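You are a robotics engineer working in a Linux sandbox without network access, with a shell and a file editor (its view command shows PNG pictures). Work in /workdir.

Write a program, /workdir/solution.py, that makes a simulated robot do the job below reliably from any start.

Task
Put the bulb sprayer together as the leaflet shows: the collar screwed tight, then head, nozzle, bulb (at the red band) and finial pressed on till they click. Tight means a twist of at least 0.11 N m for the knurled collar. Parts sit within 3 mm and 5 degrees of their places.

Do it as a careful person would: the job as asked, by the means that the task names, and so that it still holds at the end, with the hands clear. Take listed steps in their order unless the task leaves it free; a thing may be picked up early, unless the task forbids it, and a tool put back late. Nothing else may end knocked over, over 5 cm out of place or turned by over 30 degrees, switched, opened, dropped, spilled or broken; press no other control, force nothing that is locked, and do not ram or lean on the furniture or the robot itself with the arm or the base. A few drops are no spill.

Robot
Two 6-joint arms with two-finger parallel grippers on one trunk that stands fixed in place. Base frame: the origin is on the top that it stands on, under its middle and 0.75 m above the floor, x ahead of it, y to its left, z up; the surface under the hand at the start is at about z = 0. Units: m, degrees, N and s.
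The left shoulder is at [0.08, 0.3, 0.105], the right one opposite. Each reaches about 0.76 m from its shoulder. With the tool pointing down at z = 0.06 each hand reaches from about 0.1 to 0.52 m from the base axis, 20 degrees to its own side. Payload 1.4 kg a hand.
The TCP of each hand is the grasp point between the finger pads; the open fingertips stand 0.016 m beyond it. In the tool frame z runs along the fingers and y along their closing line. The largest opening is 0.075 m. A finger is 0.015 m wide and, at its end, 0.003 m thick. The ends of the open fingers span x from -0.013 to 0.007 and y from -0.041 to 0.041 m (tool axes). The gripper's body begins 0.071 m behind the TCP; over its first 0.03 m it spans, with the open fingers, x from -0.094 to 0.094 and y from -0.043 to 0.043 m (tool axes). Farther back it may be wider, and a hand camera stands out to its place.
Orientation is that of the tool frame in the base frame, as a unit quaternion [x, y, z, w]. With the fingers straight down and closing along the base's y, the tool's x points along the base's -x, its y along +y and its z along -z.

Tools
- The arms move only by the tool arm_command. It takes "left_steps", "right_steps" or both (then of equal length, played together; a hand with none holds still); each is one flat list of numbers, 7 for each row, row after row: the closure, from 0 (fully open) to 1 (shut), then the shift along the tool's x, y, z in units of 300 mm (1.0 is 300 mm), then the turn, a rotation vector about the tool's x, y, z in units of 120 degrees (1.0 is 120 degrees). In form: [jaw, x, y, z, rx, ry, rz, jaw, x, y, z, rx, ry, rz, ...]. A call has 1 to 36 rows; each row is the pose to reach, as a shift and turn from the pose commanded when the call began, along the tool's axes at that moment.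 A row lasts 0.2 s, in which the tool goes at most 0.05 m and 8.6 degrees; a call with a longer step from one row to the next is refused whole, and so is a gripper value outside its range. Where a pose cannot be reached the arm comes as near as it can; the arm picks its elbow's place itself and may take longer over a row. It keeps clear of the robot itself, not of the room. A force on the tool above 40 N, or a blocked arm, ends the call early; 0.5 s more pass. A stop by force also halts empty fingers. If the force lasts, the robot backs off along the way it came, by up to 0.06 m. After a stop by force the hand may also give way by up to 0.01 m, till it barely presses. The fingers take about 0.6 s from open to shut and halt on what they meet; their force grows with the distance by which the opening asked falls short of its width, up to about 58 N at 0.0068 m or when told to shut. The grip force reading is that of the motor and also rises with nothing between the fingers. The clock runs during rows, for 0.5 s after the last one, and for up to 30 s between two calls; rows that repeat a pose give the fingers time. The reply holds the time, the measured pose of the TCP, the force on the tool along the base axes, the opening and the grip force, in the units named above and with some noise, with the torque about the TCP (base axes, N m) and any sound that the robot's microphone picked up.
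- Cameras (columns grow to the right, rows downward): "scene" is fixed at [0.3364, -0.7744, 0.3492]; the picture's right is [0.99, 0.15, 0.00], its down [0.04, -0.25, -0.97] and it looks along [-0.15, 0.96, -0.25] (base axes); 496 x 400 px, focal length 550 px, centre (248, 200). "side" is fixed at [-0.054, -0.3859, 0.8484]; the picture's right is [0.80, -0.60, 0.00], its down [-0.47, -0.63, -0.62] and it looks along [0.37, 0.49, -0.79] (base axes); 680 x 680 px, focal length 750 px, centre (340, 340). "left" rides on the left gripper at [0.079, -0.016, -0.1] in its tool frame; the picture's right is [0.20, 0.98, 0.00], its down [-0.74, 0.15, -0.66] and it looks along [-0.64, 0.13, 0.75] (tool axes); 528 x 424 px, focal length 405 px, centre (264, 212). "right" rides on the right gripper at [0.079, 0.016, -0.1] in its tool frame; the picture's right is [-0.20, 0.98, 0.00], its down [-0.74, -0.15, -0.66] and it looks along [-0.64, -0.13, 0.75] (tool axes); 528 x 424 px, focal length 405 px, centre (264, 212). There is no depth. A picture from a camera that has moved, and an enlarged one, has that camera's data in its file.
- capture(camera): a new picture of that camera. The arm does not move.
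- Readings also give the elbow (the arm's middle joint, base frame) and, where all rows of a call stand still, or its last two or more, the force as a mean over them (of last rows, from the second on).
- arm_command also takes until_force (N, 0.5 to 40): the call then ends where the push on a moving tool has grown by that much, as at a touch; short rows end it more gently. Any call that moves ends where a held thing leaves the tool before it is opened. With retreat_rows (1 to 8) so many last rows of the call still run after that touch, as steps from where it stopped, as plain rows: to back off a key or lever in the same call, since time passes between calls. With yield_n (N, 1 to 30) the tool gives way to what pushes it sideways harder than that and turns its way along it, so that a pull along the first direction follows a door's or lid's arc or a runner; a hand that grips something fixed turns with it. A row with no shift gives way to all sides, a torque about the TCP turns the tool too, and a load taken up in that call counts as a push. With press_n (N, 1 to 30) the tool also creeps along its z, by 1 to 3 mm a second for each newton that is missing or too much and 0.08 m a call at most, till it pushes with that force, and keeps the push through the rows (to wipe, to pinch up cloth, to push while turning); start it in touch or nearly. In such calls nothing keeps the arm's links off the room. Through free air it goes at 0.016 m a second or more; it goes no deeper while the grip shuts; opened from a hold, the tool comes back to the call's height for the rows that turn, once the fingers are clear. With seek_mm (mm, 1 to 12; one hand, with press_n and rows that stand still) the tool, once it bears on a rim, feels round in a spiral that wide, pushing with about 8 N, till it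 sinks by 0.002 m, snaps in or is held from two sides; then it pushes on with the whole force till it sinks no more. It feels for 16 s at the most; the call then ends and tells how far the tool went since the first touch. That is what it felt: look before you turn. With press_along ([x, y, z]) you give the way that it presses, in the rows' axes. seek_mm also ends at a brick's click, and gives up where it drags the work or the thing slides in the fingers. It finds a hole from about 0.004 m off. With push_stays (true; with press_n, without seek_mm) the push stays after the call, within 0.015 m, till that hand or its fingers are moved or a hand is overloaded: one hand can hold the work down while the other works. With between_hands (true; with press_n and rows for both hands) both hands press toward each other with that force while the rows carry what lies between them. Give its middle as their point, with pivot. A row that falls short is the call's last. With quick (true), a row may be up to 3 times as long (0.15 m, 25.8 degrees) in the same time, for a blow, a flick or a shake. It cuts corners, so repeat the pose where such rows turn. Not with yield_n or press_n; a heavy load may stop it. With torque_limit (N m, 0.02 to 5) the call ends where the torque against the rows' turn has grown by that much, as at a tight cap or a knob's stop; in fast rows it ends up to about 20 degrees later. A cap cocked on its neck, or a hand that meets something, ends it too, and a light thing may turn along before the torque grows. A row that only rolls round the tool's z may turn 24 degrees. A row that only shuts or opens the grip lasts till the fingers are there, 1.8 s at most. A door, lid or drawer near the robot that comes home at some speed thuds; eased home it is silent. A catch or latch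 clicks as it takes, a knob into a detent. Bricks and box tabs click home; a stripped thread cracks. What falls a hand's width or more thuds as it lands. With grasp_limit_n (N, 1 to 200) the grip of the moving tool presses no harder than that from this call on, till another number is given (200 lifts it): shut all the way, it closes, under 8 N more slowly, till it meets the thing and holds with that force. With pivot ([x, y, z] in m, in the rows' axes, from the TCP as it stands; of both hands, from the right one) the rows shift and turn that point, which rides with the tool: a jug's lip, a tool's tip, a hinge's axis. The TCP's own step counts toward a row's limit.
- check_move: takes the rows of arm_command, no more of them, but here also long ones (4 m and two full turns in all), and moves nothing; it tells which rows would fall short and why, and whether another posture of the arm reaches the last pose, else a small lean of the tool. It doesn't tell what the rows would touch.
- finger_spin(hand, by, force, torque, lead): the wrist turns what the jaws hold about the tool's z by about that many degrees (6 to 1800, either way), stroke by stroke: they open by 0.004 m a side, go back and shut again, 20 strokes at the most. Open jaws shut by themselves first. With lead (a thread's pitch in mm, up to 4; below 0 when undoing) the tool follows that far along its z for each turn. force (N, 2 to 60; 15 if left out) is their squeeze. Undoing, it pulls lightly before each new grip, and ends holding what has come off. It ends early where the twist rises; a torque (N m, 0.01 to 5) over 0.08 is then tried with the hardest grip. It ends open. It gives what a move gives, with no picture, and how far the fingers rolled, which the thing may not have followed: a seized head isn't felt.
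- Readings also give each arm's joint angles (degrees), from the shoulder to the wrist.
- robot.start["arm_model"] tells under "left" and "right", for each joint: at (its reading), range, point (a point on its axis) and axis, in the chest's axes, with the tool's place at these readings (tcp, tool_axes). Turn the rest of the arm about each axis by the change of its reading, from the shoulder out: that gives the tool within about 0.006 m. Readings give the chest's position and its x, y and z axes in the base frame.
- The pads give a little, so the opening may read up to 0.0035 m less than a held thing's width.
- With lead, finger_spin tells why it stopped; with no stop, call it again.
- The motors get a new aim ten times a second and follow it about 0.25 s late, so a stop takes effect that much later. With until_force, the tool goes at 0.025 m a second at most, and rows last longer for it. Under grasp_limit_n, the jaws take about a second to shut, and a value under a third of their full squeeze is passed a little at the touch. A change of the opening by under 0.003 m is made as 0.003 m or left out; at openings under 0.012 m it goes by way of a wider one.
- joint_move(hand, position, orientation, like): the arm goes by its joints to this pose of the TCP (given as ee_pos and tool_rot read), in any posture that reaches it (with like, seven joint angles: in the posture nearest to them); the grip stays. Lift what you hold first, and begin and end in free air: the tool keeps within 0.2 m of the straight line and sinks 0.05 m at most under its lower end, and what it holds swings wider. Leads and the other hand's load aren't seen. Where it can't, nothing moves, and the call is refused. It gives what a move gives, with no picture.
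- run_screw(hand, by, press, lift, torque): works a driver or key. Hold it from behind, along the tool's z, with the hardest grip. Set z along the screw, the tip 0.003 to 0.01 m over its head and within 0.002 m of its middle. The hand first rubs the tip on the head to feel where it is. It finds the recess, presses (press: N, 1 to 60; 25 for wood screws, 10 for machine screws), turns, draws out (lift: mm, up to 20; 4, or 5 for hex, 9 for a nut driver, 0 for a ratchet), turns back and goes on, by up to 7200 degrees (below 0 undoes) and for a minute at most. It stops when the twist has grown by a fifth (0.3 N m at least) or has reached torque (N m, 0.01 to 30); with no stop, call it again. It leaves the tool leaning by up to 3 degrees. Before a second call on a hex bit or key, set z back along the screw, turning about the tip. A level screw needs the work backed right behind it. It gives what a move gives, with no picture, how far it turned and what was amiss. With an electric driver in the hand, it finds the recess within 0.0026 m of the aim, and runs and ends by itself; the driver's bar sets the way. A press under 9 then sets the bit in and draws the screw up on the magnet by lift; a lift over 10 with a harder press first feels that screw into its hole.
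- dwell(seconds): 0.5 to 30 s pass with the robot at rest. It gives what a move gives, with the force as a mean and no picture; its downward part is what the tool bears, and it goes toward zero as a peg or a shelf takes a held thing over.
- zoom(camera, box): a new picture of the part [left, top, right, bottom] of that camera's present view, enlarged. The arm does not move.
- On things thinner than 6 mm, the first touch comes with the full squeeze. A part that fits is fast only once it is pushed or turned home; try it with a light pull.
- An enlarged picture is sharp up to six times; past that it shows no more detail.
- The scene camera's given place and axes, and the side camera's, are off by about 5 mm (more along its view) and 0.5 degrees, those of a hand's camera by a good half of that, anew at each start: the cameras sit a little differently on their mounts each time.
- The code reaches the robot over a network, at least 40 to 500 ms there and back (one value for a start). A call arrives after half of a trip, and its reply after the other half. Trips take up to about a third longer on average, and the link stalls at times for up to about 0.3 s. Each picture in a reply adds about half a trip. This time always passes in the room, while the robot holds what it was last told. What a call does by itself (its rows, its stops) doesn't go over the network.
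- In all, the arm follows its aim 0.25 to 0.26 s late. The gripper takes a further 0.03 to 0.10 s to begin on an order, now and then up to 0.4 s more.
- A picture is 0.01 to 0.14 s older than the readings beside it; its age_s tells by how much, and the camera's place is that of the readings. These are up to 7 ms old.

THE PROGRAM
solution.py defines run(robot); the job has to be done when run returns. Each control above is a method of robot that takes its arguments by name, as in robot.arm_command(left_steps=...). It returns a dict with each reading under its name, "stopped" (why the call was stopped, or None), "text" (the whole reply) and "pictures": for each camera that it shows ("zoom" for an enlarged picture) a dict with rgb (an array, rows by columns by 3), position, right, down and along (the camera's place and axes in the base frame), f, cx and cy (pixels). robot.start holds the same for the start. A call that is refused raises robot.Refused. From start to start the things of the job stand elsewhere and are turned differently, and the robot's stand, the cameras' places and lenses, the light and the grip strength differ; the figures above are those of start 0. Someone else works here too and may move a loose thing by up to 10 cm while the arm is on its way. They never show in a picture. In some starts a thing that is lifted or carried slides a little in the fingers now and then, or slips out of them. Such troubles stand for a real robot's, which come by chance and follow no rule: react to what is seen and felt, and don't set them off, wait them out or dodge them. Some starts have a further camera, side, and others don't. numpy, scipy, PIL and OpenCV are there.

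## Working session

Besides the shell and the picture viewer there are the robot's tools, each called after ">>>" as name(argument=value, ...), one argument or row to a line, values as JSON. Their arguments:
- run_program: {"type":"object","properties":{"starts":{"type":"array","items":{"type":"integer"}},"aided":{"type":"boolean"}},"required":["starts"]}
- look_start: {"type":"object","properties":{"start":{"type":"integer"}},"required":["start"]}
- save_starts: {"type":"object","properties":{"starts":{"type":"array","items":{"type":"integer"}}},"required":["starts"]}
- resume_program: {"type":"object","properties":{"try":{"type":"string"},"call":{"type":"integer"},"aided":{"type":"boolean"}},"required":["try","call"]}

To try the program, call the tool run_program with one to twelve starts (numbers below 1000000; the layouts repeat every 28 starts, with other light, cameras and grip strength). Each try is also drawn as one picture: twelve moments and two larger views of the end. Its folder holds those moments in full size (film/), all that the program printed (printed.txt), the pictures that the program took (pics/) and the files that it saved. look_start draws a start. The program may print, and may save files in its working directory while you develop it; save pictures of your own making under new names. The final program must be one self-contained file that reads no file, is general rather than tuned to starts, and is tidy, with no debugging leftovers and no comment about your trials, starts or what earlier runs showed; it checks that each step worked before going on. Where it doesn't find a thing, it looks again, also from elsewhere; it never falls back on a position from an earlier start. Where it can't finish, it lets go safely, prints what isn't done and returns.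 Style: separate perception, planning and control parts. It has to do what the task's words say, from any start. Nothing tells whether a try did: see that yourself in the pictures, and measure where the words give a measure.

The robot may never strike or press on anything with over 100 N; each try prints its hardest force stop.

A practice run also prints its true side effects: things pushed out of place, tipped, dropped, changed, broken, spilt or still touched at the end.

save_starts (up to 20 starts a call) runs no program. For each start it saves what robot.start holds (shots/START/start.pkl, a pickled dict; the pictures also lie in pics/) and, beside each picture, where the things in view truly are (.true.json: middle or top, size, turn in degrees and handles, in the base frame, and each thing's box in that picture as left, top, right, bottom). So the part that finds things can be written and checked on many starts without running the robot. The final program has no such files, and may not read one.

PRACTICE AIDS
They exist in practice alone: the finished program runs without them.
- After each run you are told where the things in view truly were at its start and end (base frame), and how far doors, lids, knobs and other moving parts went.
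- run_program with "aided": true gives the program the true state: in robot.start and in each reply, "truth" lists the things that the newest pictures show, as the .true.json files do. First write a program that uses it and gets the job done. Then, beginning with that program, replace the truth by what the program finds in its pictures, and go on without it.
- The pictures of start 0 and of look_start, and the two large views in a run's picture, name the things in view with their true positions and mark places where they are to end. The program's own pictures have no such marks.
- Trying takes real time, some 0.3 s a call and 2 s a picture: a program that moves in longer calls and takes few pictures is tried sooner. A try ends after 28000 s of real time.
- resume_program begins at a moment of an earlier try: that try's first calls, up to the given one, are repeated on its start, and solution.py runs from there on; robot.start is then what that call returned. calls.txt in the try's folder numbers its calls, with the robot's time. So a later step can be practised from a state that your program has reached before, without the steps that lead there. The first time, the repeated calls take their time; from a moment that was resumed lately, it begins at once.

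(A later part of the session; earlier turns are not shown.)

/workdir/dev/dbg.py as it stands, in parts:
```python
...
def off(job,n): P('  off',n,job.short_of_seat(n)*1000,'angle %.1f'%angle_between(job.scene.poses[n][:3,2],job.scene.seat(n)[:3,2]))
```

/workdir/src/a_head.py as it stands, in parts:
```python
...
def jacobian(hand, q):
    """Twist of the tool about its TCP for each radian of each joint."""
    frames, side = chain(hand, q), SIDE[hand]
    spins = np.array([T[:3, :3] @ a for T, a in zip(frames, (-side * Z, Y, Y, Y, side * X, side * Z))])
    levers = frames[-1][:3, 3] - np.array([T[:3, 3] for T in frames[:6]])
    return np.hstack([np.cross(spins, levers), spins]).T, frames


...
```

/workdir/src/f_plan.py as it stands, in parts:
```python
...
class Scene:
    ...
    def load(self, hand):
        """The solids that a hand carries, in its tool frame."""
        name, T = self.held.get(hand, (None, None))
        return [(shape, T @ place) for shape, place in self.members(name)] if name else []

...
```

>>> run_program(
  starts=[9,12,16,0,21,2],
  aided=true,
)

```text
start 9: the program ran to its end; ended at 332 s after 185 calls; force stops 0; side effects: none; picture: runs/024_start9/film.png
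truly, at the start (base frame, m): cut glass flacon middle [0.258, -0.027, 0.048], turned -38.0 degrees; fluted neck ring middle [0.313, 0.264, 0.014], turned -101.0 degrees; dip tube middle [0.308, 0.22, 0.052], turned -90.0 degrees; knurled collar middle [0.34, 0.147, 0.017], turned -18.0 degrees; spray head middle [0.2, -0.138, 0.017], turned -112.0 degrees; spray nozzle middle [0.218, -0.211, 0.023], turned 167.0 degrees; netted bulb middle [0.328, -0.184, 0.029], turned 92.0 degrees; enamel finial middle [0.261, 0.182, 0.017], turned -80.0 degrees; sprayer leaflet middle [0.533, 0.013, 0.133], turned -87.0 degrees; sprayer kit board middle [0.263, 0.0, 0.036], turned -90.0 degrees
truly, at the end (base frame, m): cut glass flacon middle [0.207, 0.052, 0.048], turned 151.0 degrees; fluted neck ring middle [0.207, 0.05, 0.07], turned 62.0 degrees; dip tube middle [0.206, 0.051, 0.067], turned 71.0 degrees; knurled collar middle [0.207, 0.052, 0.084], turned -151.0 degrees; spray head middle [0.2, -0.138, 0.017], turned -112.0 degrees; spray nozzle middle [0.218, -0.211, 0.023], turned 167.0 degrees; netted bulb middle [0.328, -0.183, 0.029], turned 92.0 degrees; enamel finial middle [0.264, 0.183, 0.017], turned -23.0 degrees; sprayer kit board middle [0.263, 0.0, 0.036], turned -90.0 degrees; sprayer leaflet middle [0.533, 0.013, 0.133], turned -87.0 degrees
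[-0.2 -0.3 17.3] angle 0.4
  TRUTH flacon [244.  20.   9.] -38.0 0 collar [ 0.  0. 79.] y38.0 t0;
== checkpoint collar call 140 real 238s
stroke left 29
  fit019 flacon d[2.  3.2 1.2] a0.1 s0.35 c0.93 n385; views
  steer 0.9/0.9
   #147 250s arm_command {'press_n': 8, 'torque_limit': 0.25} l F[-2.3 -6.9  9.3] T[0.22, 0.16, 0.06] gap26.5  
(None, np.float64(135.1897835999691)) 0.09309432604822962
  TRUTH flacon [243.  18.   9.] -43.0 0 collar [ 0.  0. 78.] y175.0 t0; tube [ 0.  0. 58.] y-120.0 t0;
stroke left 29
  steer 0.4/2.6
   #154 267s arm_command {'press_n': 20, 'torque_limit': 0.25} l F[-5.8 -0.8 18.3] T[0.28, -0.05, 0.07] gap27.0  
(None, np.float64(135.2100678829792)) 0.09228208235914633
  TRUTH flacon [241.  18.   9.] -45.0 0 collar [ 0.  0. 77.] y-55.0 t0; tube [ 1.  0. 58.] y-123.0 t0;
stroke left 29
  steer 1.3/3.4 0.5/3.2
   #162 286s arm_command {'press_n': 20, 'torque_limit': 0.25} l F[-3.9 -3.5 19. ] T[0.33, 0.23, 0.07] gap26.7  
(None, np.float64(135.5304105237676)) 0.09190961082830136
  TRUTH flacon [241.  17.   9.] -47.0 0 collar [ 0.  0. 76.] y86.0 t0; tube [ 1.  0. 58.] y-125.0 t0;
stroke left 29
  steer 0.5/3.6
   #169 302s arm_command {'press_n': 20, 'torque_limit': 0.25} l F[ 4.  -5.1  7.8] T[0.12, -0.01, -0.08] gap26.7 STOP stopped in row 13 (left hand): the torque grew by the amount asked; the commanded pose is now the measured one
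('stopped in row 13 (left hand): the torque grew by the amount asked; the commanded pose is now the measured one', np.float64(-94.40057093713834)) 0.09339559077110332
  TRUTH flacon [238.  16.   9.] -55.0 0 collar [ 0.  0. 75.] y6.0 t0; tube [ 1.  1. 58.] y-134.0 t0;
stroke left 29
  steer
   #175 317s arm_command {'press_n': 20, 'torque_limit': 0.25} l F[-6.6  3.8 25. ] T[0.24, 0.15, 0.15] gap27.0  
(None, np.float64(139.04206366859648)) 0.09407837607609056
  TRUTH flacon [230.  58.  13.] 95.0 10 collar [ 3. -6. 75.] y153.0 t10; tube [ 1. -3. 58.] y15.0 t10;
stroke left 30
  steer 4.6/3.7 4.7/3.2 2.9/2.3 2.4/1.7
Traceback (most recent call last):
  File "solution.py", line 1844, in run
    try: step(job,n)
         ~~~~^^^^^^^
  File "solution.py", line 1826, in step
    P(job.twist(h,t,27.4*MM,press_n=8 if k<1 else 20,torque_limit=0.25),rig.tool(h)[2,3]); tr(job,'collar','tube')
      ~~~~~~~~~^^^^^^^^^^^^^^^^^^^^^^^^^^^^^^^^^^^^^^^^^^^^^^^^^^^^^^^^
  File "solution.py", line 1686, in twist
    raise Failed("the sprayer is not between the jaws")
<run_path>.Failed: the sprayer is not between the jaws

start 12: the program ran to its end; ended at 328 s after 155 calls; force stops 0; side effects: none; picture: runs/024_start12/film.png
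truly, at the start (base frame, m): cut glass flacon middle [0.209, 0.093, 0.048], turned 51.0 degrees; fluted neck ring middle [0.217, -0.102, 0.014], turned 107.0 degrees; dip tube middle [0.31, 0.227, 0.052], turned -90.0 degrees; knurled collar middle [0.321, 0.137, 0.017], turned -90.0 degrees; spray head middle [0.158, -0.11, 0.017], turned 128.0 degrees; spray nozzle middle [0.223, -0.204, 0.023], turned 167.0 degrees; netted bulb middle [0.333, -0.176, 0.029], turned 92.0 degrees; enamel finial middle [0.262, 0.166, 0.017], turned 162.0 degrees; sprayer leaflet middle [0.509, 0.038, 0.133], turned -88.0 degrees; sprayer kit board middle [0.267, 0.007, 0.036], turned -90.0 degrees
truly, at the end (base frame, m): cut glass flacon middle [0.223, 0.018, 0.048], turned -162.0 degrees; fluted neck ring middle [0.223, 0.019, 0.07], turned 113.0 degrees; dip tube middle [0.223, 0.018, 0.067], turned 52.0 degrees; knurled collar middle [0.223, 0.018, 0.084], turned 74.0 degrees; spray head middle [0.158, -0.11, 0.017], turned 128.0 degrees; spray nozzle middle [0.223, -0.204, 0.023], turned 167.0 degrees; netted bulb middle [0.333, -0.176, 0.029], turned 92.0 degrees; enamel finial middle [0.262, 0.166, 0.017], turned 162.0 degrees; sprayer kit board middle [0.267, 0.007, 0.036], turned -90.0 degrees; sprayer leaflet middle [0.509, 0.038, 0.133], turned -88.0 degrees
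 force on the tool changed by as much as was asked; the c
  off collar [ 0.7 -0.2  3.8] angle 1.0
  TRUTH flacon [236.  16.   9.] 51.0 0 collar [ 0.  0. 79.] y-40.0 t0;
== checkpoint collar call 115 real 225s
stroke left 29
  steer
   #118 236s arm_command {'press_n': 8, 'torque_limit': 0.25} l F[ 2.3 -4.3  9.9] T[0.06, 0.2, 0.13] gap27.1  
(None, np.float64(136.8382640272299)) 0.08912148992202583
  TRUTH flacon [238.  18.   9.] -37.0 0 collar [ 0.  0. 79.] y98.0 t0; tube [ 1.  0. 58.] y151.0 t0;
stroke left 29
  steer 0.5/3.4
   #125 254s arm_command {'press_n': 20, 'torque_limit': 0.25} l F[-4.3  0.8 21.9] T[-0.36, 0.08, 0.06] gap26.6  
(None, np.float64(136.88586599688074)) 0.0916548802527195
  TRUTH flacon [238.  18.   9.] -38.0 0 collar [ 0.  0. 77.] y-124.0 t0; tube [ 0.  0. 58.] y179.0 t0;
stroke left 30
  steer 0.5/2.9
   #132 274s arm_command {'press_n': 20, 'torque_limit': 0.25} l F[-6.8 -1.8 20.4] T[0.12, -0.2, 0.09] gap26.5  
(None, np.float64(128.6864759518789)) 0.0912970230100824
  TRUTH flacon [238.  18.   9.] -38.0 0 collar [ 0.  0. 76.] y-2.0 t0; tube [ 1.  0. 58.] y178.0 t0;
stroke left 30
  steer 0.5/3.5
   #140 293s arm_command {'press_n': 20, 'torque_limit': 0.25} l F[-4.1  6.2 -0.6] T[-0.08, 0.07, -0.04] gap26.6 STOP stopped in row 20 (left hand): the torque grew by the amount asked; the commanded pose is now the measured one
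('stopped in row 20 (left hand): the torque grew by the amount asked; the commanded pose is now the measured one', np.float64(-152.64310519872316)) 0.09343276019829558
  TRUTH flacon [238.  19.   9.] -36.0 0 collar [ 0.  0. 75.] y-159.0 t0; tube [ 0.  0. 58.] y178.0 t0;
stroke left 29
  steer 0.2/2.6
   #146 311s arm_command {'press_n': 20, 'torque_limit': 0.25} l F[-0.9  3.2 22. ] T[-0.05, 0.16, 0.08] gap26.6  
(None, np.float64(137.90158210275797)) 0.09118037354085817
  TRUTH flacon [243.  52.  11.] 120.0 5 collar [-1. -3. 75.] y-3.0 t5; tube [-1. -1. 58.] y-26.0 t5;
stroke left 30
  steer 4.9/3.0 2.5/3.1 1.1/2.3 0.6/0.2
Traceback (most recent call last):
  File "solution.py", line 1844, in run
    try: step(job,n)
         ~~~~^^^^^^^
  File "solution.py", line 1826, in step
    P(job.twist(h,t,27.4*MM,press_n=8 if k<1 else 20,torque_limit=0.25),rig.tool(h)[2,3]); tr(job,'collar','tube')
      ~~~~~~~~~^^^^^^^^^^^^^^^^^^^^^^^^^^^^^^^^^^^^^^^^^^^^^^^^^^^^^^^^
  File "solution.py", line 1686, in twist
    raise Failed("the sprayer is not between the jaws")
<run_path>.Failed: the sprayer is not between the jaws

start 16: the program ran to its end; ended at 152 s after 70 calls; force stops 0; side effects: none; picture: runs/024_start16/film.png
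truly, at the start (base frame, m): cut glass flacon middle [0.308, 0.085, 0.048], turned 61.0 degrees; fluted neck ring middle [0.265, 0.339, 0.011], turned 143.0 degrees; dip tube middle [0.358, 0.27, 0.052], turned -90.0 degrees; knurled collar middle [0.407, 0.171, 0.017], turned 7.0 degrees; spray head middle [0.169, -0.094, 0.008], turned 10.0 degrees; spray nozzle middle [0.268, -0.161, 0.023], turned 166.0 degrees; netted bulb middle [0.378, -0.134, 0.029], turned 92.0 degrees; enamel finial middle [0.184, 0.229, 0.009], turned 126.0 degrees; sprayer kit board middle [0.313, 0.05, 0.036], turned -90.0 degrees; sprayer leaflet middle [0.586, -0.008, 0.133], turned -103.0 degrees
truly, at the end (base frame, m): cut glass flacon middle [0.233, 0.019, 0.048], turned 61.0 degrees; fluted neck ring middle [0.265, 0.339, 0.011], turned 143.0 degrees; dip tube middle [0.358, 0.27, 0.052], turned -90.0 degrees; knurled collar middle [0.407, 0.171, 0.017], turned 7.0 degrees; spray head middle [0.169, -0.094, 0.008], turned 10.0 degrees; spray nozzle middle [0.268, -0.161, 0.023], turned 167.0 degrees; netted bulb middle [0.378, -0.134, 0.029], turned 91.0 degrees; enamel finial middle [0.184, 0.229, 0.009], turned 125.0 degrees; sprayer kit board middle [0.313, 0.05, 0.036], turned -90.0 degrees; sprayer leaflet middle [0.586, -0.008, 0.133], turned -103.0 degrees
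it004 flacon d[0.3 0.9 0.5] a0.2 s0.53 c0.76 n118; views
  steer 0.9/5.8 0.6/3.9 0.2/1.0
   #48 99s arm_command {'until_force': 8} l F[-2.7  4.3 -2.2] T[-0.06, -0.05, 0.02] gap19.5 STOP stopped in row 1 (left hand): the force on the tool changed by as much as was asked; the c
== checkpoint flacon call 49 real 98s
ring left lean 0  1s
  fit005 ring d[-1.5  3.1 -0.4] a4.8 s0.24 c0.68 n218; views
the ring is not where it was
  fit006 ring d[ 1.8 -0.2  1.5] a6.6 s0.46 c0.67 n302; views [ 1.4 -1.8  0. ] [0.7 0.5 0.3] [-2.6  1.3 -0.7]
  fit007 head d[ 0.6 -0.3 -0.4] a1.3 s0.80 c0.87 n412; views [ 0.3  0.3 -0.4] [-0. -0. -0.] [0.3 0.2 0.2]
  fit008 finial d[-0.3 -0.4 -1.7] a4.3 s0.82 c0.67 n164; views [-0.1  0.4  0.3] [0.1 0.4 0.5] [ 0. -0. -0.]
ring left lean 0  1s
  fit009 ring d[-1.3  1.1 -0.1] a3.7 s0.25 c0.76 n216; views
the ring is not where it was
  fit010 ring d[ 1.8 -0.2  1.5] a6.6 s0.46 c0.67 n302; views [ 1.4 -1.8  0. ] [0.7 0.5 0.3] [-2.6  1.3 -0.7]
  fit011 head d[ 0.6 -0.3 -0.4] a1.3 s0.80 c0.87 n412; views [ 0.3  0.3 -0.4] [-0. -0. -0.] [0.3 0.2 0.2]
  fit012 finial d[-0.3 -0.4 -1.7] a4.3 s0.82 c0.67 n164; views [-0.1  0.4  0.3] [0.1 0.4 0.5] [ 0. -0. -0.]
ring left lean 0  1s
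  fit013 ring d[-1.1  1.1 -0.2] a5.7 s0.24 c0.77 n218; views
the ring is not where it was
  fit014 ring d[ 1.8 -0.2  1.5] a6.6 s0.46 c0.67 n302; views [ 1.4 -1.8  0. ] [0.7 0.5 0.3] [-2.6  1.3 -0.7]
  fit015 head d[ 0.6 -0.3 -0.4] a1.3 s0.80 c0.87 n412; views [ 0.3  0.3 -0.4] [-0. -0. -0.] [0.3 0.2 0.2]
  fit016 finial d[-0.3 -0.4 -1.7] a4.3 s0.82 c0.67 n164; views [-0.1  0.4  0.3] [0.1 0.4 0.5] [ 0. -0. -0.]
ring left lean 0  1s
  fit017 ring d[-1.5  3.1 -0.3] a3.3 s0.28 c0.66 n218; views
the ring is not where it was
  fit018 ring d[ 1.8 -0.2  1.5] a6.6 s0.46 c0.67 n302; views [ 1.4 -1.8  0. ] [0.7 0.5 0.3] [-2.6  1.3 -0.7]
  fit019 head d[ 0.6 -0.3 -0.4] a1.3 s0.80 c0.87 n412; views [ 0.3  0.3 -0.4] [-0. -0. -0.] [0.3 0.2 0.2]
  fit020 finial d[-0.3 -0.4 -1.7] a4.3 s0.82 c0.67 n164; views [-0.1  0.4  0.3] [0.1 0.4 0.5] [ 0. -0. -0.]
Traceback (most recent call last):
  File "solution.py", line 1844, in run
    try: step(job,n)
         ~~~~^^^^^^^
  File "solution.py", line 1830, in step
    h=get(job,n); job.present(h,n); job.line_up(h,n); off(job,n); job.enter(h,n); off(job,n); way=-sc.seat(n)[:3,2]
                  ~~~~~~~~~~~^^^^^
  File "solution.py", line 1622, in present
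    other, planner = OTHER[hand], self.planner
                     ~~~~~^^^^^^
KeyError: None

start 0: the program ran to its end; ended at 376 s after 229 calls; force stops 1, the hardest at 61 N; side effects: none; picture: runs/024_start0/film.png
truly, at the start (base frame, m): cut glass flacon middle [0.268, 0.074, 0.048], turned -116.0 degrees; fluted neck ring middle [0.282, 0.304, 0.013], turned -62.0 degrees; dip tube middle [0.306, 0.242, 0.052], turned -89.0 degrees; knurled collar middle [0.318, 0.152, 0.017], turned -89.0 degrees; spray head middle [0.263, -0.111, 0.017], turned 100.0 degrees; spray nozzle middle [0.225, -0.191, 0.023], turned 167.0 degrees; netted bulb middle [0.335, -0.161, 0.029], turned 93.0 degrees; enamel finial middle [0.18, 0.274, 0.017], turned -1.0 degrees; sprayer leaflet middle [0.523, -0.052, 0.133], turned -88.0 degrees; sprayer kit board middle [0.266, 0.021, 0.036], turned -89.0 degrees
truly, at the end (base frame, m): cut glass flacon middle [0.262, 0.001, 0.048], turned -116.0 degrees; fluted neck ring middle [0.262, 0.001, 0.07], turned 155.0 degrees; dip tube middle [0.262, 0.001, 0.067], turned -110.0 degrees; knurled collar middle [0.262, 0.001, 0.084], turned -59.0 degrees; spray head middle [0.263, 0.0, 0.113], turned 176.0 degrees; spray nozzle middle [0.431, -0.356, 0.007], turned -112.0 degrees; netted bulb middle [0.365, -0.171, 0.029], turned 106.0 degrees; enamel finial middle [0.223, 0.261, 0.017], turned -177.0 degrees; sprayer leaflet middle [0.523, -0.052, 0.133], turned -88.0 degrees; sprayer kit board middle [0.287, 0.0, 0.036], turned -87.0 degrees
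8  stops so far: 1, the hardest at 61 N
   #209 340s arm_command {} r F[ 1.  -0.5  2.7] T[-0.05, 0.04, 0.03] gap24.8  stops so far: 1, the hardest at 61 N
  steer 0.6/3.5 0.8/1.1
   #210 341s arm_command {} r F[-0.6 -3.4  3.7] T[0.21, 0.03, 0.05] gap20.9  stops so far: 1, the hardest at 61 N
the nozzle is not between the jaws
   #211 346s arm_command {} r F[ 0.2  0.6 -1.4] T[-0.01, 0.08, 0.03] gap10.8  stops so far: 1, the hardest at 61 N
  fit022 finial d[0.2 3.3 0.2] a1.3 s0.26 c0.04 n94; views [-0.  -0.6  0. ] [ 0.1 -0.2  0. ] [-0.1 -0.  -0.1]
nozzle right lean -90  1s
   #214 348s arm_command {} r F[1.1 0.5 1.1] T[0.0, 0.06, -0.01] gap74.9  heard: thud | stops so far: 1, the hardest at 61 N
   #215 352s arm_command {} r F[-1.   1.2  1.6] T[-0.03, -0.03, -0.03] gap74.9  stops so far: 1, the hardest at 61 N
  fit023 nozzle d[1.7 4.2 0.1] a1.7 s0.00 c0.82 n103; views
the nozzle is not where it was
   #217 357s arm_command {} r F[-1.3 -1.4 -2.6] T[0.01, -0.03, 0.06] gap74.9  stops so far: 1, the hardest at 61 N
  fit024 finial d[0.2 3.3 0.2] a1.3 s0.26 c0.04 n94; views [-0.  -0.6  0. ] [ 0.1 -0.2  0. ] [-0.1 -0.  -0.1]
nozzle right lean -90  1s
   #220 362s arm_command {} r F[-2.2 -2.1 -0.7] T[0.04, -0.03, -0.04] gap74.9  stops so far: 1, the hardest at 61 N
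  fit025 nozzle d[-0.1  2.   0. ] a0.3 s0.00 c0.82 n103; views
the nozzle is not where it was
   #222 366s arm_command {} r F[ 0.2 -0.8 -2. ] T[-0.05, 0.06, 0.04] gap74.9  stops so far: 1, the hardest at 61 N
  fit026 finial d[0.2 3.3 0.2] a1.3 s0.26 c0.04 n94; views [-0.  -0.6  0. ] [ 0.1 -0.2  0. ] [-0.1 -0.  -0.1]
nozzle right lean -90  1s
   #225 371s arm_command {} r F[1.  1.2 0.9] T[0.0, 0.05, -0.06] gap74.9  stops so far: 1, the hardest at 61 N
  fit027 nozzle d[-1.6 -0.9 -0. ] a0.6 s0.00 c0.82 n103; views
the nozzle is not where it was
   #227 375s arm_command {} r F[ 0.  -0.9 -2.1] T[0.0, 0.0, 0.02] gap74.9  stops so far: 1, the hardest at 61 N
  fit028 finial d[0.2 3.3 0.2] a1.3 s0.26 c0.04 n94; views [-0.  -0.6  0. ] [ 0.1 -0.2  0. ] [-0.1 -0.  -0.1]
Traceback (most recent call last):
  File "solution.py", line 1844, in run
    try: step(job,n)
         ~~~~^^^^^^^
  File "solution.py", line 1830, in step
    h=get(job,n); job.present(h,n); job.line_up(h,n); off(job,n); job.enter(h,n); off(job,n); way=-sc.seat(n)[:3,2]
                  ~~~~~~~~~~~^^^^^
  File "solution.py", line 1622, in present
    other, planner = OTHER[hand], self.planner
                     ~~~~~^^^^^^
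KeyError: None

start 21: the program ran to its end; ended at 305 s after 192 calls; force stops 0; side effects: none; picture: runs/024_start21/film.png
truly, at the start (base frame, m): cut glass flacon middle [0.348, -0.019, 0.048], turned 66.0 degrees; fluted neck ring middle [0.23, -0.055, 0.014], turned -90.0 degrees; dip tube middle [0.358, 0.27, 0.052], turned -90.0 degrees; knurled collar middle [0.375, 0.199, 0.017], turned -23.0 degrees; spray head middle [0.281, -0.101, 0.017], turned -147.0 degrees; spray nozzle middle [0.268, -0.161, 0.023], turned 167.0 degrees; netted bulb middle [0.378, -0.134, 0.029], turned 92.0 degrees; enamel finial middle [0.206, 0.26, 0.017], turned 140.0 degrees; sprayer kit board middle [0.313, 0.05, 0.036], turned -90.0 degrees; sprayer leaflet middle [0.591, 0.065, 0.133], turned -90.0 degrees
truly, at the end (base frame, m): cut glass flacon middle [0.229, 0.024, 0.048], turned 40.0 degrees; fluted neck ring middle [0.229, 0.024, 0.07], turned -140.0 degrees; dip tube middle [0.229, 0.024, 0.067], turned 180.0 degrees; knurled collar middle [0.229, 0.024, 0.085], turned -115.0 degrees; spray head middle [0.229, 0.024, 0.113], turned -28.0 degrees; spray nozzle middle [0.268, -0.161, 0.023], turned 167.0 degrees; netted bulb middle [0.378, -0.134, 0.029], turned 91.0 degrees; enamel finial middle [0.207, 0.261, 0.017], turned 84.0 degrees; sprayer kit board middle [0.313, 0.05, 0.036], turned -90.0 degrees; sprayer leaflet middle [0.591, 0.065, 0.133], turned -90.0 degrees
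': 0.25} l F[ 2.4 -1.8 21.4] T[0.2, -0.07, 0.06] gap26.6  left hand out of reach, approached as far as the arm can: row 13 (row 13: the arm would meet the robot's body; short by 0.0 m and 3.0 degrees)
('out of reach', np.float64(-99.86671061374385)) 0.08925593898189339
  TRUTH flacon [228.  28.   9.] 32.0 0 collar [ 0.  0. 76.] y-117.0 t0; tube [ 0.  0. 58.] y171.0 t0;
== checkpoint screw call 156 real 281s
head left lean 75  2s
  fit013 head d[-1.1  1.   0.4] a2.0 s0.71 c0.95 n196; views
  steer 1.0/3.2 1.6/1.7 0.9/0.2 1.1/-1.0 0.9/-1.3
  fit014 head d[ 0.7  0.8 -2.1] a1.9 s0.72 c0.94 n279; flacon d[-2.5  1.2  2.2] a0.1 s0.74 c0.96 n231; views [2.3 0.5 1. ]
  steer 1.0/-0.9 0.5/0.1
  fit015 head d[0.1 0.  0.2] a0.2 s0.78 c0.93 n280; flacon d[1.3 0.5 0.5] a0.1 s0.69 c0.96 n232; views [1.3 0.5 0.6]
  steer 0.4/0.3
  fit016 head d[0.1 0.  0.2] a0.2 s0.78 c0.94 n278; flacon d[ 0.1  0.2 -0.1] a0.0 s0.69 c0.96 n229; views [-0.   0.4 -0.1]
  off head [-0.   0.2 16. ] angle 0.2
   #180 289s arm_command {'until_force': 8} l F[ 0.4 -0.2  1.6] T[0.06, 0.02, -0.02] gap37.6  
  off head [0.  0.7 0.5] angle 0.6
   #181 292s arm_command {'press_n': 12} l F[-3.4  1.6 12. ] T[-0.01, 0.11, -0.01] gap37.6  
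  off head [ 2.2 -3.7 -3.8] angle 7.4
  TRUTH flacon [229.  27.  10.] 33.0 1 head [  2.   1. 104.] y-24.0 t8; head [  2.   1. 104.] y-24.0 t8;
   #183 295s arm_command {'press_n': 28} l F[-6.1  1.8 29.3] T[0.23, 0.18, -0.3] gap37.6  
  off head [11.  -5.6 -6.7] angle 14.2
  TRUTH flacon [232.  25.  11.] 38.0 6 head [  8.   3. 104.] y-22.0 t12; head [  8.   3. 104.] y-22.0 t12;
  off head [ 4.3 -6.4 -4.7] angle 10.5
  fit017 head d[0.4 0.8 0.8] a3.2 s0.83 c0.95 n292; flacon d[ 1.1 -2.6 -2.1] a0.1 s0.33 c0.77 n124; views [ 1.5  0.7 -4.1]
  off head [ 3.7 -2.2 -2. ] angle 7.6
  TRUTH flacon [229.  24.   9.] 40.0 0 head [  0.   0. 104.] y-28.0 t0;
== checkpoint head call 191 real 394s
    try: step(job,n)
         ~~~~^^^^^^^
  File "solution.py", line 1829, in step
    if n=='front': job.face_front(); tr(job,'head'); return
                   ~~~~~~~~~~~~~~^^
  File "solution.py", line 1713, in face_front
    self.twist(hand, tools, 2 * CROSS_HALF)
    ~~~~~~~~~~^^^^^^^^^^^^^^^^^^^^^^^^^^^^^
  File "solution.py", line 1675, in twist
    self.go(hand, shifted(tools[0], Z * 0.035))
    ~~~~~~~^^^^^^^^^^^^^^^^^^^^^^^^^^^^^^^^^^^^
  File "solution.py", line 1506, in go
    raise Failed(f"no clear route for the {hand} hand")
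<run_path>.Failed: no clear route for the right hand

start 2: the program ran to its end; ended at 360 s after 202 calls; force stops 1, the hardest at 46 N; side effects: none; picture: runs/024_start2/film.png
truly, at the start (base frame, m): cut glass flacon middle [0.329, -0.016, 0.048], turned 141.0 degrees; fluted neck ring middle [0.163, 0.199, 0.014], turned -91.0 degrees; dip tube middle [0.308, 0.22, 0.052], turned -90.0 degrees; knurled collar middle [0.33, 0.136, 0.017], turned -45.0 degrees; spray head middle [0.161, -0.144, 0.017], turned -14.0 degrees; spray nozzle middle [0.218, -0.211, 0.023], turned 166.0 degrees; netted bulb middle [0.328, -0.184, 0.029], turned 92.0 degrees; enamel finial middle [0.126, 0.243, 0.013], turned -157.0 degrees; sprayer leaflet middle [0.525, -0.048, 0.133], turned -93.0 degrees; sprayer kit board middle [0.263, 0.0, 0.036], turned -90.0 degrees
truly, at the end (base frame, m): cut glass flacon middle [0.225, 0.056, 0.048], turned -23.0 degrees; fluted neck ring middle [0.225, 0.056, 0.07], turned 91.0 degrees; dip tube middle [0.224, 0.056, 0.067], turned 74.0 degrees; knurled collar middle [0.225, 0.056, 0.084], turned 86.0 degrees; spray head middle [0.243, -0.026, 0.017], turned -44.0 degrees; spray nozzle middle [0.218, -0.211, 0.023], turned 166.0 degrees; netted bulb middle [0.328, -0.183, 0.029], turned 92.0 degrees; sprayer kit board middle [0.263, 0.0, 0.036], turned -90.0 degrees; sprayer leaflet middle [0.525, -0.048, 0.133], turned -93.0 degrees
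2.3 -1.5] a0.3 s0.22 c0.58 n228; views [ 0.5  2.1 -2.2]
  steer 0.9/0.0 0.4/-0.1
  fit016 head d[-0.   0.1 -0. ] a0.4 s0.75 c0.96 n267; flacon d[-1.5 -0.1 -0. ] a0.1 s0.32 c0.67 n234; views [ 0.3  0.2 -0.1]
  steer 1.1/0.1 0.8/1.2 0.9/1.1 0.8/0.2 0.8/0.3 0.3/0.1
  fit017 head d[ 0. -0.  0.] a0.1 s0.78 c0.95 n267; flacon d[0.5 0.4 0.2] a0.1 s0.30 c0.63 n233; views [ 0.1  0.1 -0. ]
  off head [-0.6 -0.2 15.3] angle 0.3
   #192 346s arm_command {'until_force': 8} l F[0.4 0.5 2.4] T[0.05, 0.03, -0.03] gap37.5  
  off head [-1.4  0.5 -0.9] angle 0.3
   #193 348s arm_command {'press_n': 12} l F[-1.9  0.7  8.4] T[-0.02, -0.03, 0.04] gap37.5  
  off head [  8.7 -19.   -3.6] angle 8.1
  TRUTH flacon [230.  48.  14.] -25.0 12 head [  5. -23. 100.] y31.0 t9; head [  5. -23. 100.] y31.0 t9;
   #195 352s arm_command {'press_n': 28} l F[-2.7  5.7 10.1] T[1.97, 1.36, -0.18] gap37.5 STOP stops so far: 1, the hardest at 46 N | stopped in row 10 (left hand): the force on the tool passed its limit at 46 N (the readings are from after the stop); the commanded pose is now the measured one
  off head [ 10.9 -19.2 -36.4] angle 11.3
  TRUTH flacon [225.  56.   9.] -23.0 0 head [ 12. -29.  69.] y32.0 t13; head [ 12. -29.  69.] y32.0 t13;
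   #197 352s arm_command {} l F[ 0.3 -0.9 -3.9] T[-0.11, -0.04, 0.04] gap37.5  stops so far: 1, the hardest at 46 N
  off head [  9.6 -17.3 -33.5] angle 10.9
  fit018 head d[-0.9  1.4  4.4] a1.3 s0.65 c0.74 n153; flacon d[ 2.2  4.8 -1.4] a0.1 s0.46 c0.80 n118; views [0.4 1.3 2.8]
  off head [  7.2 -21.6 -27.3] angle 12.3
   #200 354s arm_command {} l F[ 2.3 -1.6 -0.5] T[-0.06, -0.07, -0.02] gap49.6  stops so far: 1, the hardest at 46 N
  TRUTH flacon [225.  56.   9.] -23.0 0 head [ 18. -82.   8.] y-44.0 t101;
== checkpoint head call 201 real 444s
   #202 360s arm_command {} r F[ 0.  2. -2.] T[0.04, -0.02, -0.01] gap74.8  stops so far: 1, the hardest at 46 N

    try: step(job,n)
         ~~~~^^^^^^^
  File "solution.py", line 1829, in step
    if n=='front': job.face_front(); tr(job,'head'); return
                   ~~~~~~~~~~~~~~^^
  File "solution.py", line 1713, in face_front
    self.twist(hand, tools, 2 * CROSS_HALF)
    ~~~~~~~~~~^^^^^^^^^^^^^^^^^^^^^^^^^^^^^
  File "solution.py", line 1675, in twist
    self.go(hand, shifted(tools[0], Z * 0.035))
    ~~~~~~~^^^^^^^^^^^^^^^^^^^^^^^^^^^^^^^^^^^^
  File "solution.py", line 1506, in go
    raise Failed(f"no clear route for the {hand} hand")
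<run_path>.Failed: no clear route for the left hand
```

```bash
cd /workdir; sed -n '/checkpoint collar/,$p' runs/024_start9/printed.txt | cut -c1-290; for d in runs/024_*; do echo $d; grep checkpoint $d/printed.txt | tail -1; tail -2 $d/printed.txt | cut -c1-200; done
```

```text
== checkpoint collar call 140 real 238s
stroke left 29
  fit019 flacon d[2.  3.2 1.2] a0.1 s0.35 c0.93 n385; views
  steer 0.9/0.9
   #147 250s arm_command {'press_n': 8, 'torque_limit': 0.25} l F[-2.3 -6.9  9.3] T[0.22, 0.16, 0.06] gap26.5  
(None, np.float64(135.1897835999691)) 0.09309432604822962
  TRUTH flacon [243.  18.   9.] -43.0 0 collar [ 0.  0. 78.] y175.0 t0; tube [ 0.  0. 58.] y-120.0 t0;
stroke left 29
  steer 0.4/2.6
   #154 267s arm_command {'press_n': 20, 'torque_limit': 0.25} l F[-5.8 -0.8 18.3] T[0.28, -0.05, 0.07] gap27.0  
(None, np.float64(135.2100678829792)) 0.09228208235914633
  TRUTH flacon [241.  18.   9.] -45.0 0 collar [ 0.  0. 77.] y-55.0 t0; tube [ 1.  0. 58.] y-123.0 t0;
stroke left 29
  steer 1.3/3.4 0.5/3.2
   #162 286s arm_command {'press_n': 20, 'torque_limit': 0.25} l F[-3.9 -3.5 19. ] T[0.33, 0.23, 0.07] gap26.7  
(None, np.float64(135.5304105237676)) 0.09190961082830136
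  TRUTH flacon [241.  17.   9.] -47.0 0 collar [ 0.  0. 76.] y86.0 t0; tube [ 1.  0. 58.] y-125.0 t0;
stroke left 29
  steer 0.5/3.6
   #169 302s arm_command {'press_n': 20, 'torque_limit': 0.25} l F[ 4.  -5.1  7.8] T[0.12, -0.01, -0.08] gap26.7 STOP stopped in row 13 (left hand): the torque grew by the amount asked; the commanded pose is now the measured one
('stopped in row 13 (left hand): the torque grew by the amount asked; the commanded pose is now the measured one', np.float64(-94.40057093713834)) 0.09339559077110332
  TRUTH flacon [238.  16.   9.] -55.0 0 collar [ 0.  0. 75.] y6.0 t0; tube [ 1.  1. 58.] y-134.0 t0;
stroke left 29
  steer
   #175 317s arm_command {'press_n': 20, 'torque_limit': 0.25} l F[-6.6  3.8 25. ] T[0.24, 0.15, 0.15] gap27.0  
(None, np.float64(139.04206366859648)) 0.09407837607609056
  TRUTH flacon [230.  58.  13.] 95.0 10 collar [ 3. -6. 75.] y153.0 t10; tube [ 1. -3. 58.] y15.0 t10;
stroke left 30
  steer 4.6/3.7 4.7/3.2 2.9/2.3 2.4/1.7
Traceback (most recent call last):
  File "solution.py", line 1844, in run
    try: step(job,n)
         ~~~~^^^^^^^
  File "solution.py", line 1826, in step
    P(job.twist(h,t,27.4*MM,press_n=8 if k<1 else 20,torque_limit=0.25),rig.tool(h)[2,3]); tr(job,'collar','tube')
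      ~~~~~~~~~^^^^^^^^^^^^^^^^^^^^^^^^^^^^^^^^^^^^^^^^^^^^^^^^^^^^^^^^
  File "solution.py", line 1686, in twist
    raise Failed("the sprayer is not between the jaws")
<run_path>.Failed: the sprayer is not between the jaws

runs/024_start0
== checkpoint front call 201 real 388s
KeyError: None

runs/024_start12
== checkpoint collar call 115 real 225s
<run_path>.Failed: the sprayer is not between the jaws

runs/024_start16
== checkpoint flacon call 49 real 98s
KeyError: None

runs/024_start2
== checkpoint head call 201 real 444s
<run_path>.Failed: no clear route for the left hand

runs/024_start21
== checkpoint head call 191 real 394s
<run_path>.Failed: no clear route for the right hand

runs/024_start9
== checkpoint collar call 140 real 238s
<run_path>.Failed: the sprayer is not between the jaws
```

```bash
cd /workdir; grep -h "heard" runs/024_*/printed.txt | cut -c1-200; sed -n '/checkpoint collar/,/checkpoint front/p' runs/024_start0/printed.txt | grep -v -e steer -e "^stroke" -e "^(" | cut -c1-170; sed -n '/checkpoint front/,$p' runs/024_start0/printed.txt | head -8 | cut -c1-250; echo; for s in 2 21; do sed -n '/checkpoint collar/,/checkpoint screw/p' runs/024_start$s/printed.txt | grep -e TRUTH -e '#' | cut -c1-110; done
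```

```text
   #214 348s arm_command {} r F[1.1 0.5 1.1] T[0.0, 0.06, -0.01] gap74.9  heard: thud | stops so far: 1, the hardest at 61 N
== checkpoint collar call 120 real 194s
  fit015 flacon d[-3.  -0.3  1.2] a0.4 s0.41 c0.94 n366; views
   #128 216s arm_command {'press_n': 8, 'torque_limit': 0.25} l F[-2.4  1.4  4.9] T[0.1, 0.03, 0.06] gap27.0  
  TRUTH flacon [234.  19.   9.] -118.0 0 collar [ 0.  0. 78.] y99.0 t0; tube [-1. -1. 58.] y-122.0 t0;
   #135 232s arm_command {'press_n': 20, 'torque_limit': 0.25} l F[-3.5 -1.8 20.3] T[0.22, 0.13, 0.1] gap26.6  
  TRUTH flacon [234.  18.   9.] -118.0 0 collar [ 0.  0. 77.] y-125.0 t0; tube [ 0.  0. 58.] y-111.0 t0;
   #143 249s arm_command {'press_n': 20, 'torque_limit': 0.25} l F[-5.5 -2.5 18.6] T[0.24, -0.2, 0.09] gap27.4  
  TRUTH flacon [233.  17.   9.] -121.0 0 collar [ 0.  0. 76.] y9.0 t0; tube [-1.  1. 58.] y-113.0 t0;
   #150 263s arm_command {'press_n': 20, 'torque_limit': 0.25} l F[ 3.8 -4.4  6.6] T[-0.13, -0.08, -0.07] gap26.6 STOP stopped in row 10 (left hand): the torque grew by t
  TRUTH flacon [231.  16.   9.] -122.0 0 collar [ 0.  0. 75.] y-60.0 t0; tube [ 0.  0. 58.] y-116.0 t0;
   #156 271s arm_command {'press_n': 20, 'torque_limit': 0.25} l F[ 2.6 -2.6  4.9] T[-0.01, -0.12, 0.01] gap26.3 STOP stopped in row 4 (left hand): the torque grew by the
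  TRUTH flacon [229.  14.   9.] -130.0 0 collar [ 0.  0. 75.] y-69.0 t0; tube [ 0.  0. 58.] y-125.0 t0;
   #165 279s arm_command {'press_n': 20, 'torque_limit': 0.25} l F[ 2.9 -3.1  4.8] T[-0.05, -0.1, 0.01] gap27.0 STOP stopped in row 3 (left hand): the torque grew by the 
  TRUTH flacon [228.  12.   9.] -134.0 0 collar [ 0.  0. 75.] y-78.0 t0; tube [ 0.  0. 58.] y-129.0 t0;
== checkpoint screw call 167 real 297s
head right lean -80  2s
  fit016 head d[-0.4  1.2  0.9] a1.2 s0.78 c0.94 n207; views
  fit017 head d[-0.3 -0.6 -0.3] a0.9 s0.77 c0.92 n289; flacon d[-0.9 -1.  -1.1] a0.4 s0.78 c0.98 n185; views [ 2.  -0.1 -0. ]
  fit018 head d[-0.  -0.3 -0.1] a0.4 s0.74 c0.90 n297; flacon d[ 1.  -0.6  0.2] a0.1 s0.83 c0.99 n181; views [ 1.1 -0.7  0.1]
  fit019 head d[ 0.  -0.   0.1] a0.2 s0.76 c0.90 n298; flacon d[ 0.5 -0.1 -0.1] a0.1 s0.81 c0.99 n181; views [ 0.5 -0.2 -0.2]
  off head [-0.5  0.1 15.9] angle 0.6
   #191 315s arm_command {'until_force': 8} r F[ 0.5 -1.4  2.2] T[-0.07, 0.0, 0.01] gap37.8  
  off head [-0.9  0.6  0.3] angle 0.5
   #192 318s arm_command {'press_n': 12} r F[-1.7 -4.9 11.1] T[-0.23, 0.16, -0.05] gap37.8  
  off head [ 0.5  9.7 -0.4] angle 6.0
  TRUTH flacon [229.  16.  11.] -132.0 5 head [ -1.   3. 104.] y-178.0 t5; head [ -1.   3. 104.] y-178.0 t5;
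   #194 321s arm_command {'press_n': 28} r F[-1.  -3.9  8.3] T[-1.51, 0.16, -0.25] gap37.8 STOP stops so far: 1, the hardest at 61 N | stopped in row 9 (right hand): the 
  off head [ 4.3 16.9  2.9] angle 16.4
  TRUTH flacon [236.  21.  10.] -119.0 3 head [ -6.   1. 107.] y-178.0 t11; head [ -6.   1. 107.] y-178.0 t11;
   #196 321s arm_command {} r F[ 2.4 -0.5 -3.7] T[0.08, 0.01, 0.03] gap37.8  stops so far: 1, the hardest at 61 N
  off head [ 6.1 16.2  2.7] angle 15.3
  fit020 head d[-0.2 -0.8 -0.1] a0.8 s0.53 c0.78 n251; flacon d[0.5 3.7 0. ] a0.0 s0.24 c0.62 n139; views [-0.7  0.8 -1.2]
  off head [ 5.4 11.7  2.6] angle 15.5
   #199 323s arm_command {} r F[ 2.3  1.6 -2.1] T[-0.33, 0.04, -0.03] gap49.7  stops so far: 1, the hardest at 61 N
  TRUTH flacon [238.  20.   9.] -119.0 0 head [ -1.   1. 105.] y-177.0 t6;
== checkpoint head call 200 real 387s
  TRUTH flacon [238.  20.   9.] -119.0 0 head [ -1.   1. 105.] y-177.0 t6;
== checkpoint front call 201 real 388s
== checkpoint front call 201 real 388s
nozzle right lean -90  1s
   #202 328s arm_command {} l F[-2.6 -0.5 -2.6] T[-0.05, -0.09, -0.02] gap74.9  stops so far: 1, the hardest at 61 N
   #203 329s arm_command {} r F[-1.9 -2.7  7.4] T[-0.89, 0.07, -0.16] gap74.9  stops so far: 1, the hardest at 61 N
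   #204 335s arm_command {} r F[-3.  -1.1 -0.6] T[0.0, 0.06, -0.08] gap74.9  stops so far: 1, the hardest at 61 N
  fit021 nozzle d[0.7 0.1 0.4] a0.2 s0.82 c0.92 n103; views
   #206 337s arm_command {} r F[1.4 0.9 1.7] T[-0.02, 0.05, 0.01] gap24.8  stops so far: 1, the hardest at 61 N
   #207 338s arm_command {'until_force': 9} r F[-0.3 -0.9  1.4] T[-0.07, 0.0, -0.01] gap24.8  stops so far: 1, the hardest at 61 N

   #117 207s arm_command {'press_n': 8, 'torque_limit': 0.25} l F[ 0.8 -3.7 11.6] T[0.01, 0.42, 0.14] gap26.9 
  TRUTH flacon [242.  29.   9.] 136.0 0 collar [ 0.  0. 78.] y47.0 t0; tube [ 0.  0. 58.] y-124.0 t0;
   #124 225s arm_command {'press_n': 20, 'torque_limit': 0.25} l F[-4.9 -1.5 21.4] T[0.09, 0.23, 0.09] gap26.6
  TRUTH flacon [242.  30.   9.] 136.0 0 collar [ 0.  0. 77.] y171.0 t0; tube [ 0. -1. 58.] y-124.0 t0;
   #132 243s arm_command {'press_n': 20, 'torque_limit': 0.25} l F[-5.3  2.  19. ] T[-0.14, 0.16, 0.12] gap26.
  TRUTH flacon [242.  29.   9.] 135.0 0 collar [ 0.  0. 75.] y-68.0 t0; tube [ 0.  0. 58.] y-125.0 t0;
   #139 257s arm_command {'press_n': 20, 'torque_limit': 0.25} l F[ 4.7 -2.6  5.5] T[0.06, -0.02, -0.04] gap27
  TRUTH flacon [242.  27.   9.] 126.0 0 collar [ 0.  0. 75.] y-117.0 t0; tube [ 0. -1. 58.] y-135.0 t0;
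   #146 265s arm_command {'press_n': 20, 'torque_limit': 0.25} l F[ 4.9 -3.9  6.1] T[0.18, -0.05, -0.08] gap26
  TRUTH flacon [236.  22.   9.] 109.0 0 collar [ 0.  0. 75.] y-137.0 t0; tube [ 1. -1. 58.] y-153.0 t0;
   #152 276s arm_command {'press_n': 20, 'torque_limit': 0.25} l F[-3.3  4.8  1.3] T[-0.09, -0.04, 0.05] gap26
  TRUTH flacon [226.  56.   9.] -27.0 0 collar [ 0.  0. 75.] y83.0 t0; tube [ 0.  0. 58.] y71.0 t0;
   #110 185s arm_command {'press_n': 8, 'torque_limit': 0.25} l F[-1.2  2.  11.7] T[-0.14, 0.16, 0.05] gap26.6
  TRUTH flacon [241.  30.   9.] 68.0 0 collar [ 0.  0. 79.] y30.0 t0; tube [ 1.  0. 58.] y-149.0 t0;
   #119 197s arm_command {'press_n': 20, 'torque_limit': 0.25} l F[ 2.6 -0.1 21.9] T[-0.14, 0.12, 0.05] gap27.
  TRUTH flacon [241.  30.   9.] 68.0 0 collar [ 0.  0. 78.] y-71.0 t0; tube [ 0.  0. 58.] y-149.0 t0;
   #126 208s arm_command {'press_n': 20, 'torque_limit': 0.25} l F[ 0.7  1.2 19.5] T[-0.18, -0.01, 0.03] gap27
  TRUTH flacon [241.  29.   9.] 65.0 0 collar [ 0.  0. 78.] y-177.0 t0; tube [-1.  0. 58.] y-153.0 t0;
   #136 221s arm_command {'press_n': 20, 'torque_limit': 0.25} l F[ 2.3 -0.5 21.6] T[-0.05, -0.09, 0.06] gap27
  TRUTH flacon [240.  28.   9.] 63.0 0 collar [ 0.  0. 77.] y81.0 t0; tube [-1.  1. 58.] y-154.0 t0;
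   #142 233s arm_command {'press_n': 20, 'torque_limit': 0.25} l F[-2.7 -1.4 20.9] T[-0.06, -0.51, 0.03] gap27
  TRUTH flacon [227.  28.   9.] 32.0 0 collar [ 0.  0. 77.] y-23.0 t0; tube [-1.  1. 58.] y152.0 t0;
   #153 247s arm_command {'press_n': 20, 'torque_limit': 0.25} l F[ 2.4 -1.8 21.4] T[0.2, -0.07, 0.06] gap26.6
  TRUTH flacon [228.  28.   9.] 32.0 0 collar [ 0.  0. 76.] y-117.0 t0; tube [ 0.  0. 58.] y171.0 t0;
```

View /workdir/runs/024_start0/film.png

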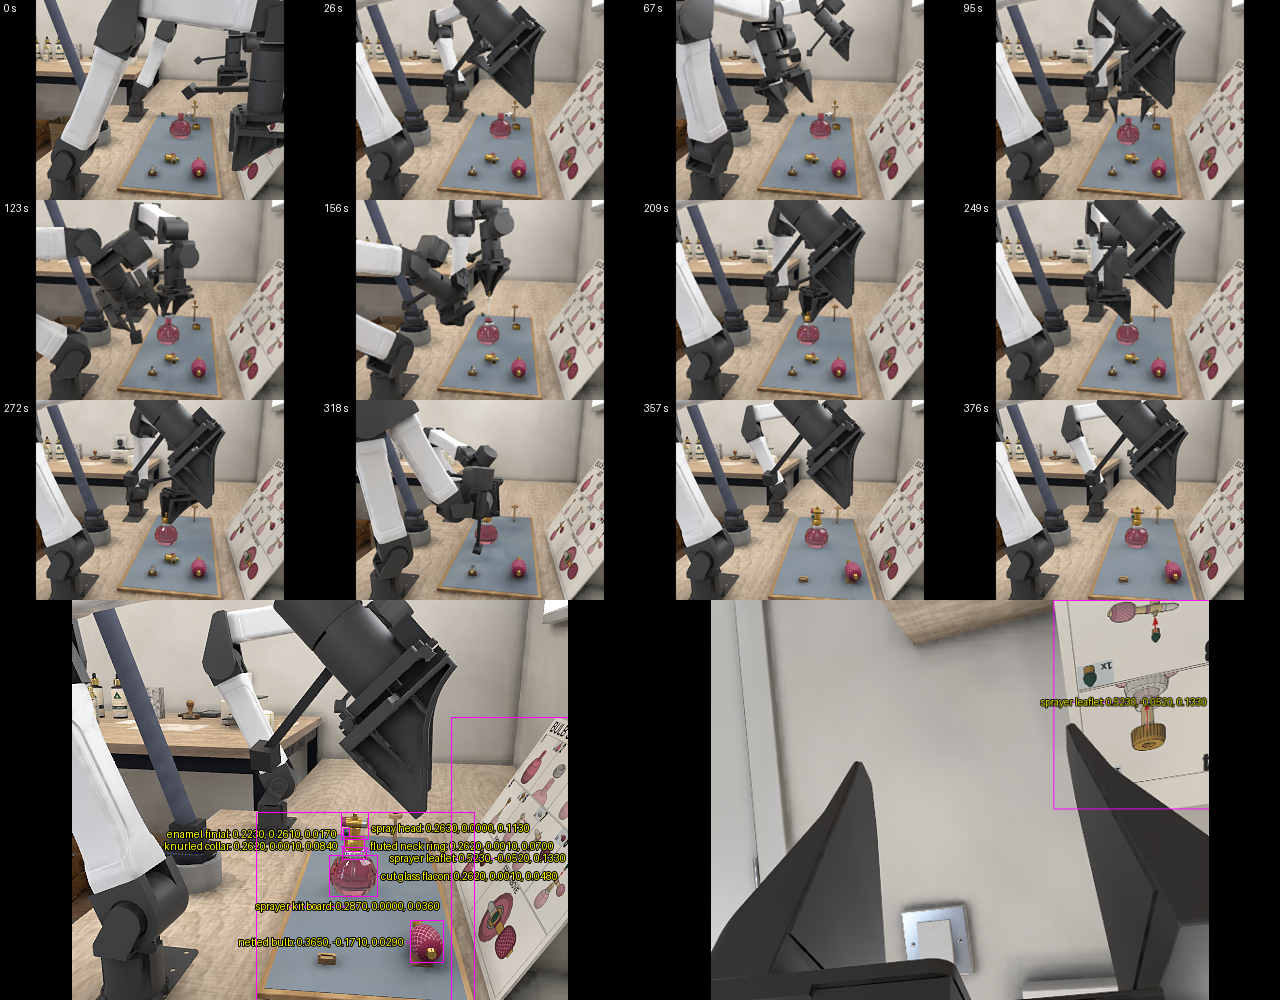

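```bash
cd /workdir; cat > tmp/k1.py <<'E'
exec(open('dev/off.py').read())
L=pickle.load(open('runs/015_start9/log.pkl','rb')); print(len(L),type(L[0]))
A=[];B=[]
prev=None
for e in L:
    h,axis,mode,err,q0,qd,q,F,Tq=e if not isinstance(e,dict) else e.values()
    tau=jacobian(h,q)[0].T@np.r_[F,Tq]
    if prev is not None and prev[0]==h and np.abs(prev[1]-q0).max()<0.05: A.append(np.radians(qd-q)); B.append(tau-prev[2])
    prev=h,q,tau
A,B=np.array(A),np.array(B); print(len(A))
for j in range(6): print(j,'K',-(A[:,j]@B[:,j])/(A[:,j]@A[:,j]),'corr',np.corrcoef(A[:,j],B[:,j])[0,1].round(2),'sd',np.degrees(A[:,j].std()).round(2),B[:,j].std().round(2))
E
timeout 60 python3 tmp/k1.py; ls runs/024_start0; tail -5 runs/024_start0/calls.txt | cut -c1-200
```

```text
192 <class 'dict'>
calls.txt
ck_collar.pkl
ck_flacon.pkl
ck_front.pkl
ck_head.pkl
ck_ring.pkl
ck_screw.pkl
ck_survey.pkl
ck_tube.pkl
film
film.png
fit001_ring.jpg
fit002_head.jpg
fit003_finial.jpg
fit004_flacon.jpg
fit005_ring.jpg
fit006_ring.jpg
fit007_ring.jpg
fit008_tube.jpg
fit009_tube.jpg
fit010_tube.jpg
fit011_collar.jpg
fit012_collar.jpg
fit013_collar.jpg
fit014_collar.jpg
fit015_flacon.jpg
fit016_head.jpg
fit017_head.jpg
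fit018_head.jpg
fit019_head.jpg
fit020_head.jpg
fit021_nozzle.jpg
fit022_finial.jpg
fit023_nozzle.jpg
fit024_finial.jpg
fit025_nozzle.jpg
fit026_finial.jpg
fit027_nozzle.jpg
fit028_finial.jpg
pics
printed.txt
solution.py
survey.pkl
225 371.3 s arm_command
226 371.3 s zoom
227 375.2 s arm_command
228 375.3 s capture
229 375.5 s captureTraceback (most recent call last):
  File "/workdir/tmp/k1.py", line 6, in <module>
    h,axis,mode,err,q0,qd,q,F,Tq=e if not isinstance(e,dict) else e.values()
    ^^^^^^^^^^^^^^^^^^^^^^^^^^^^
ValueError: too many values to unpack (expected 9)
```

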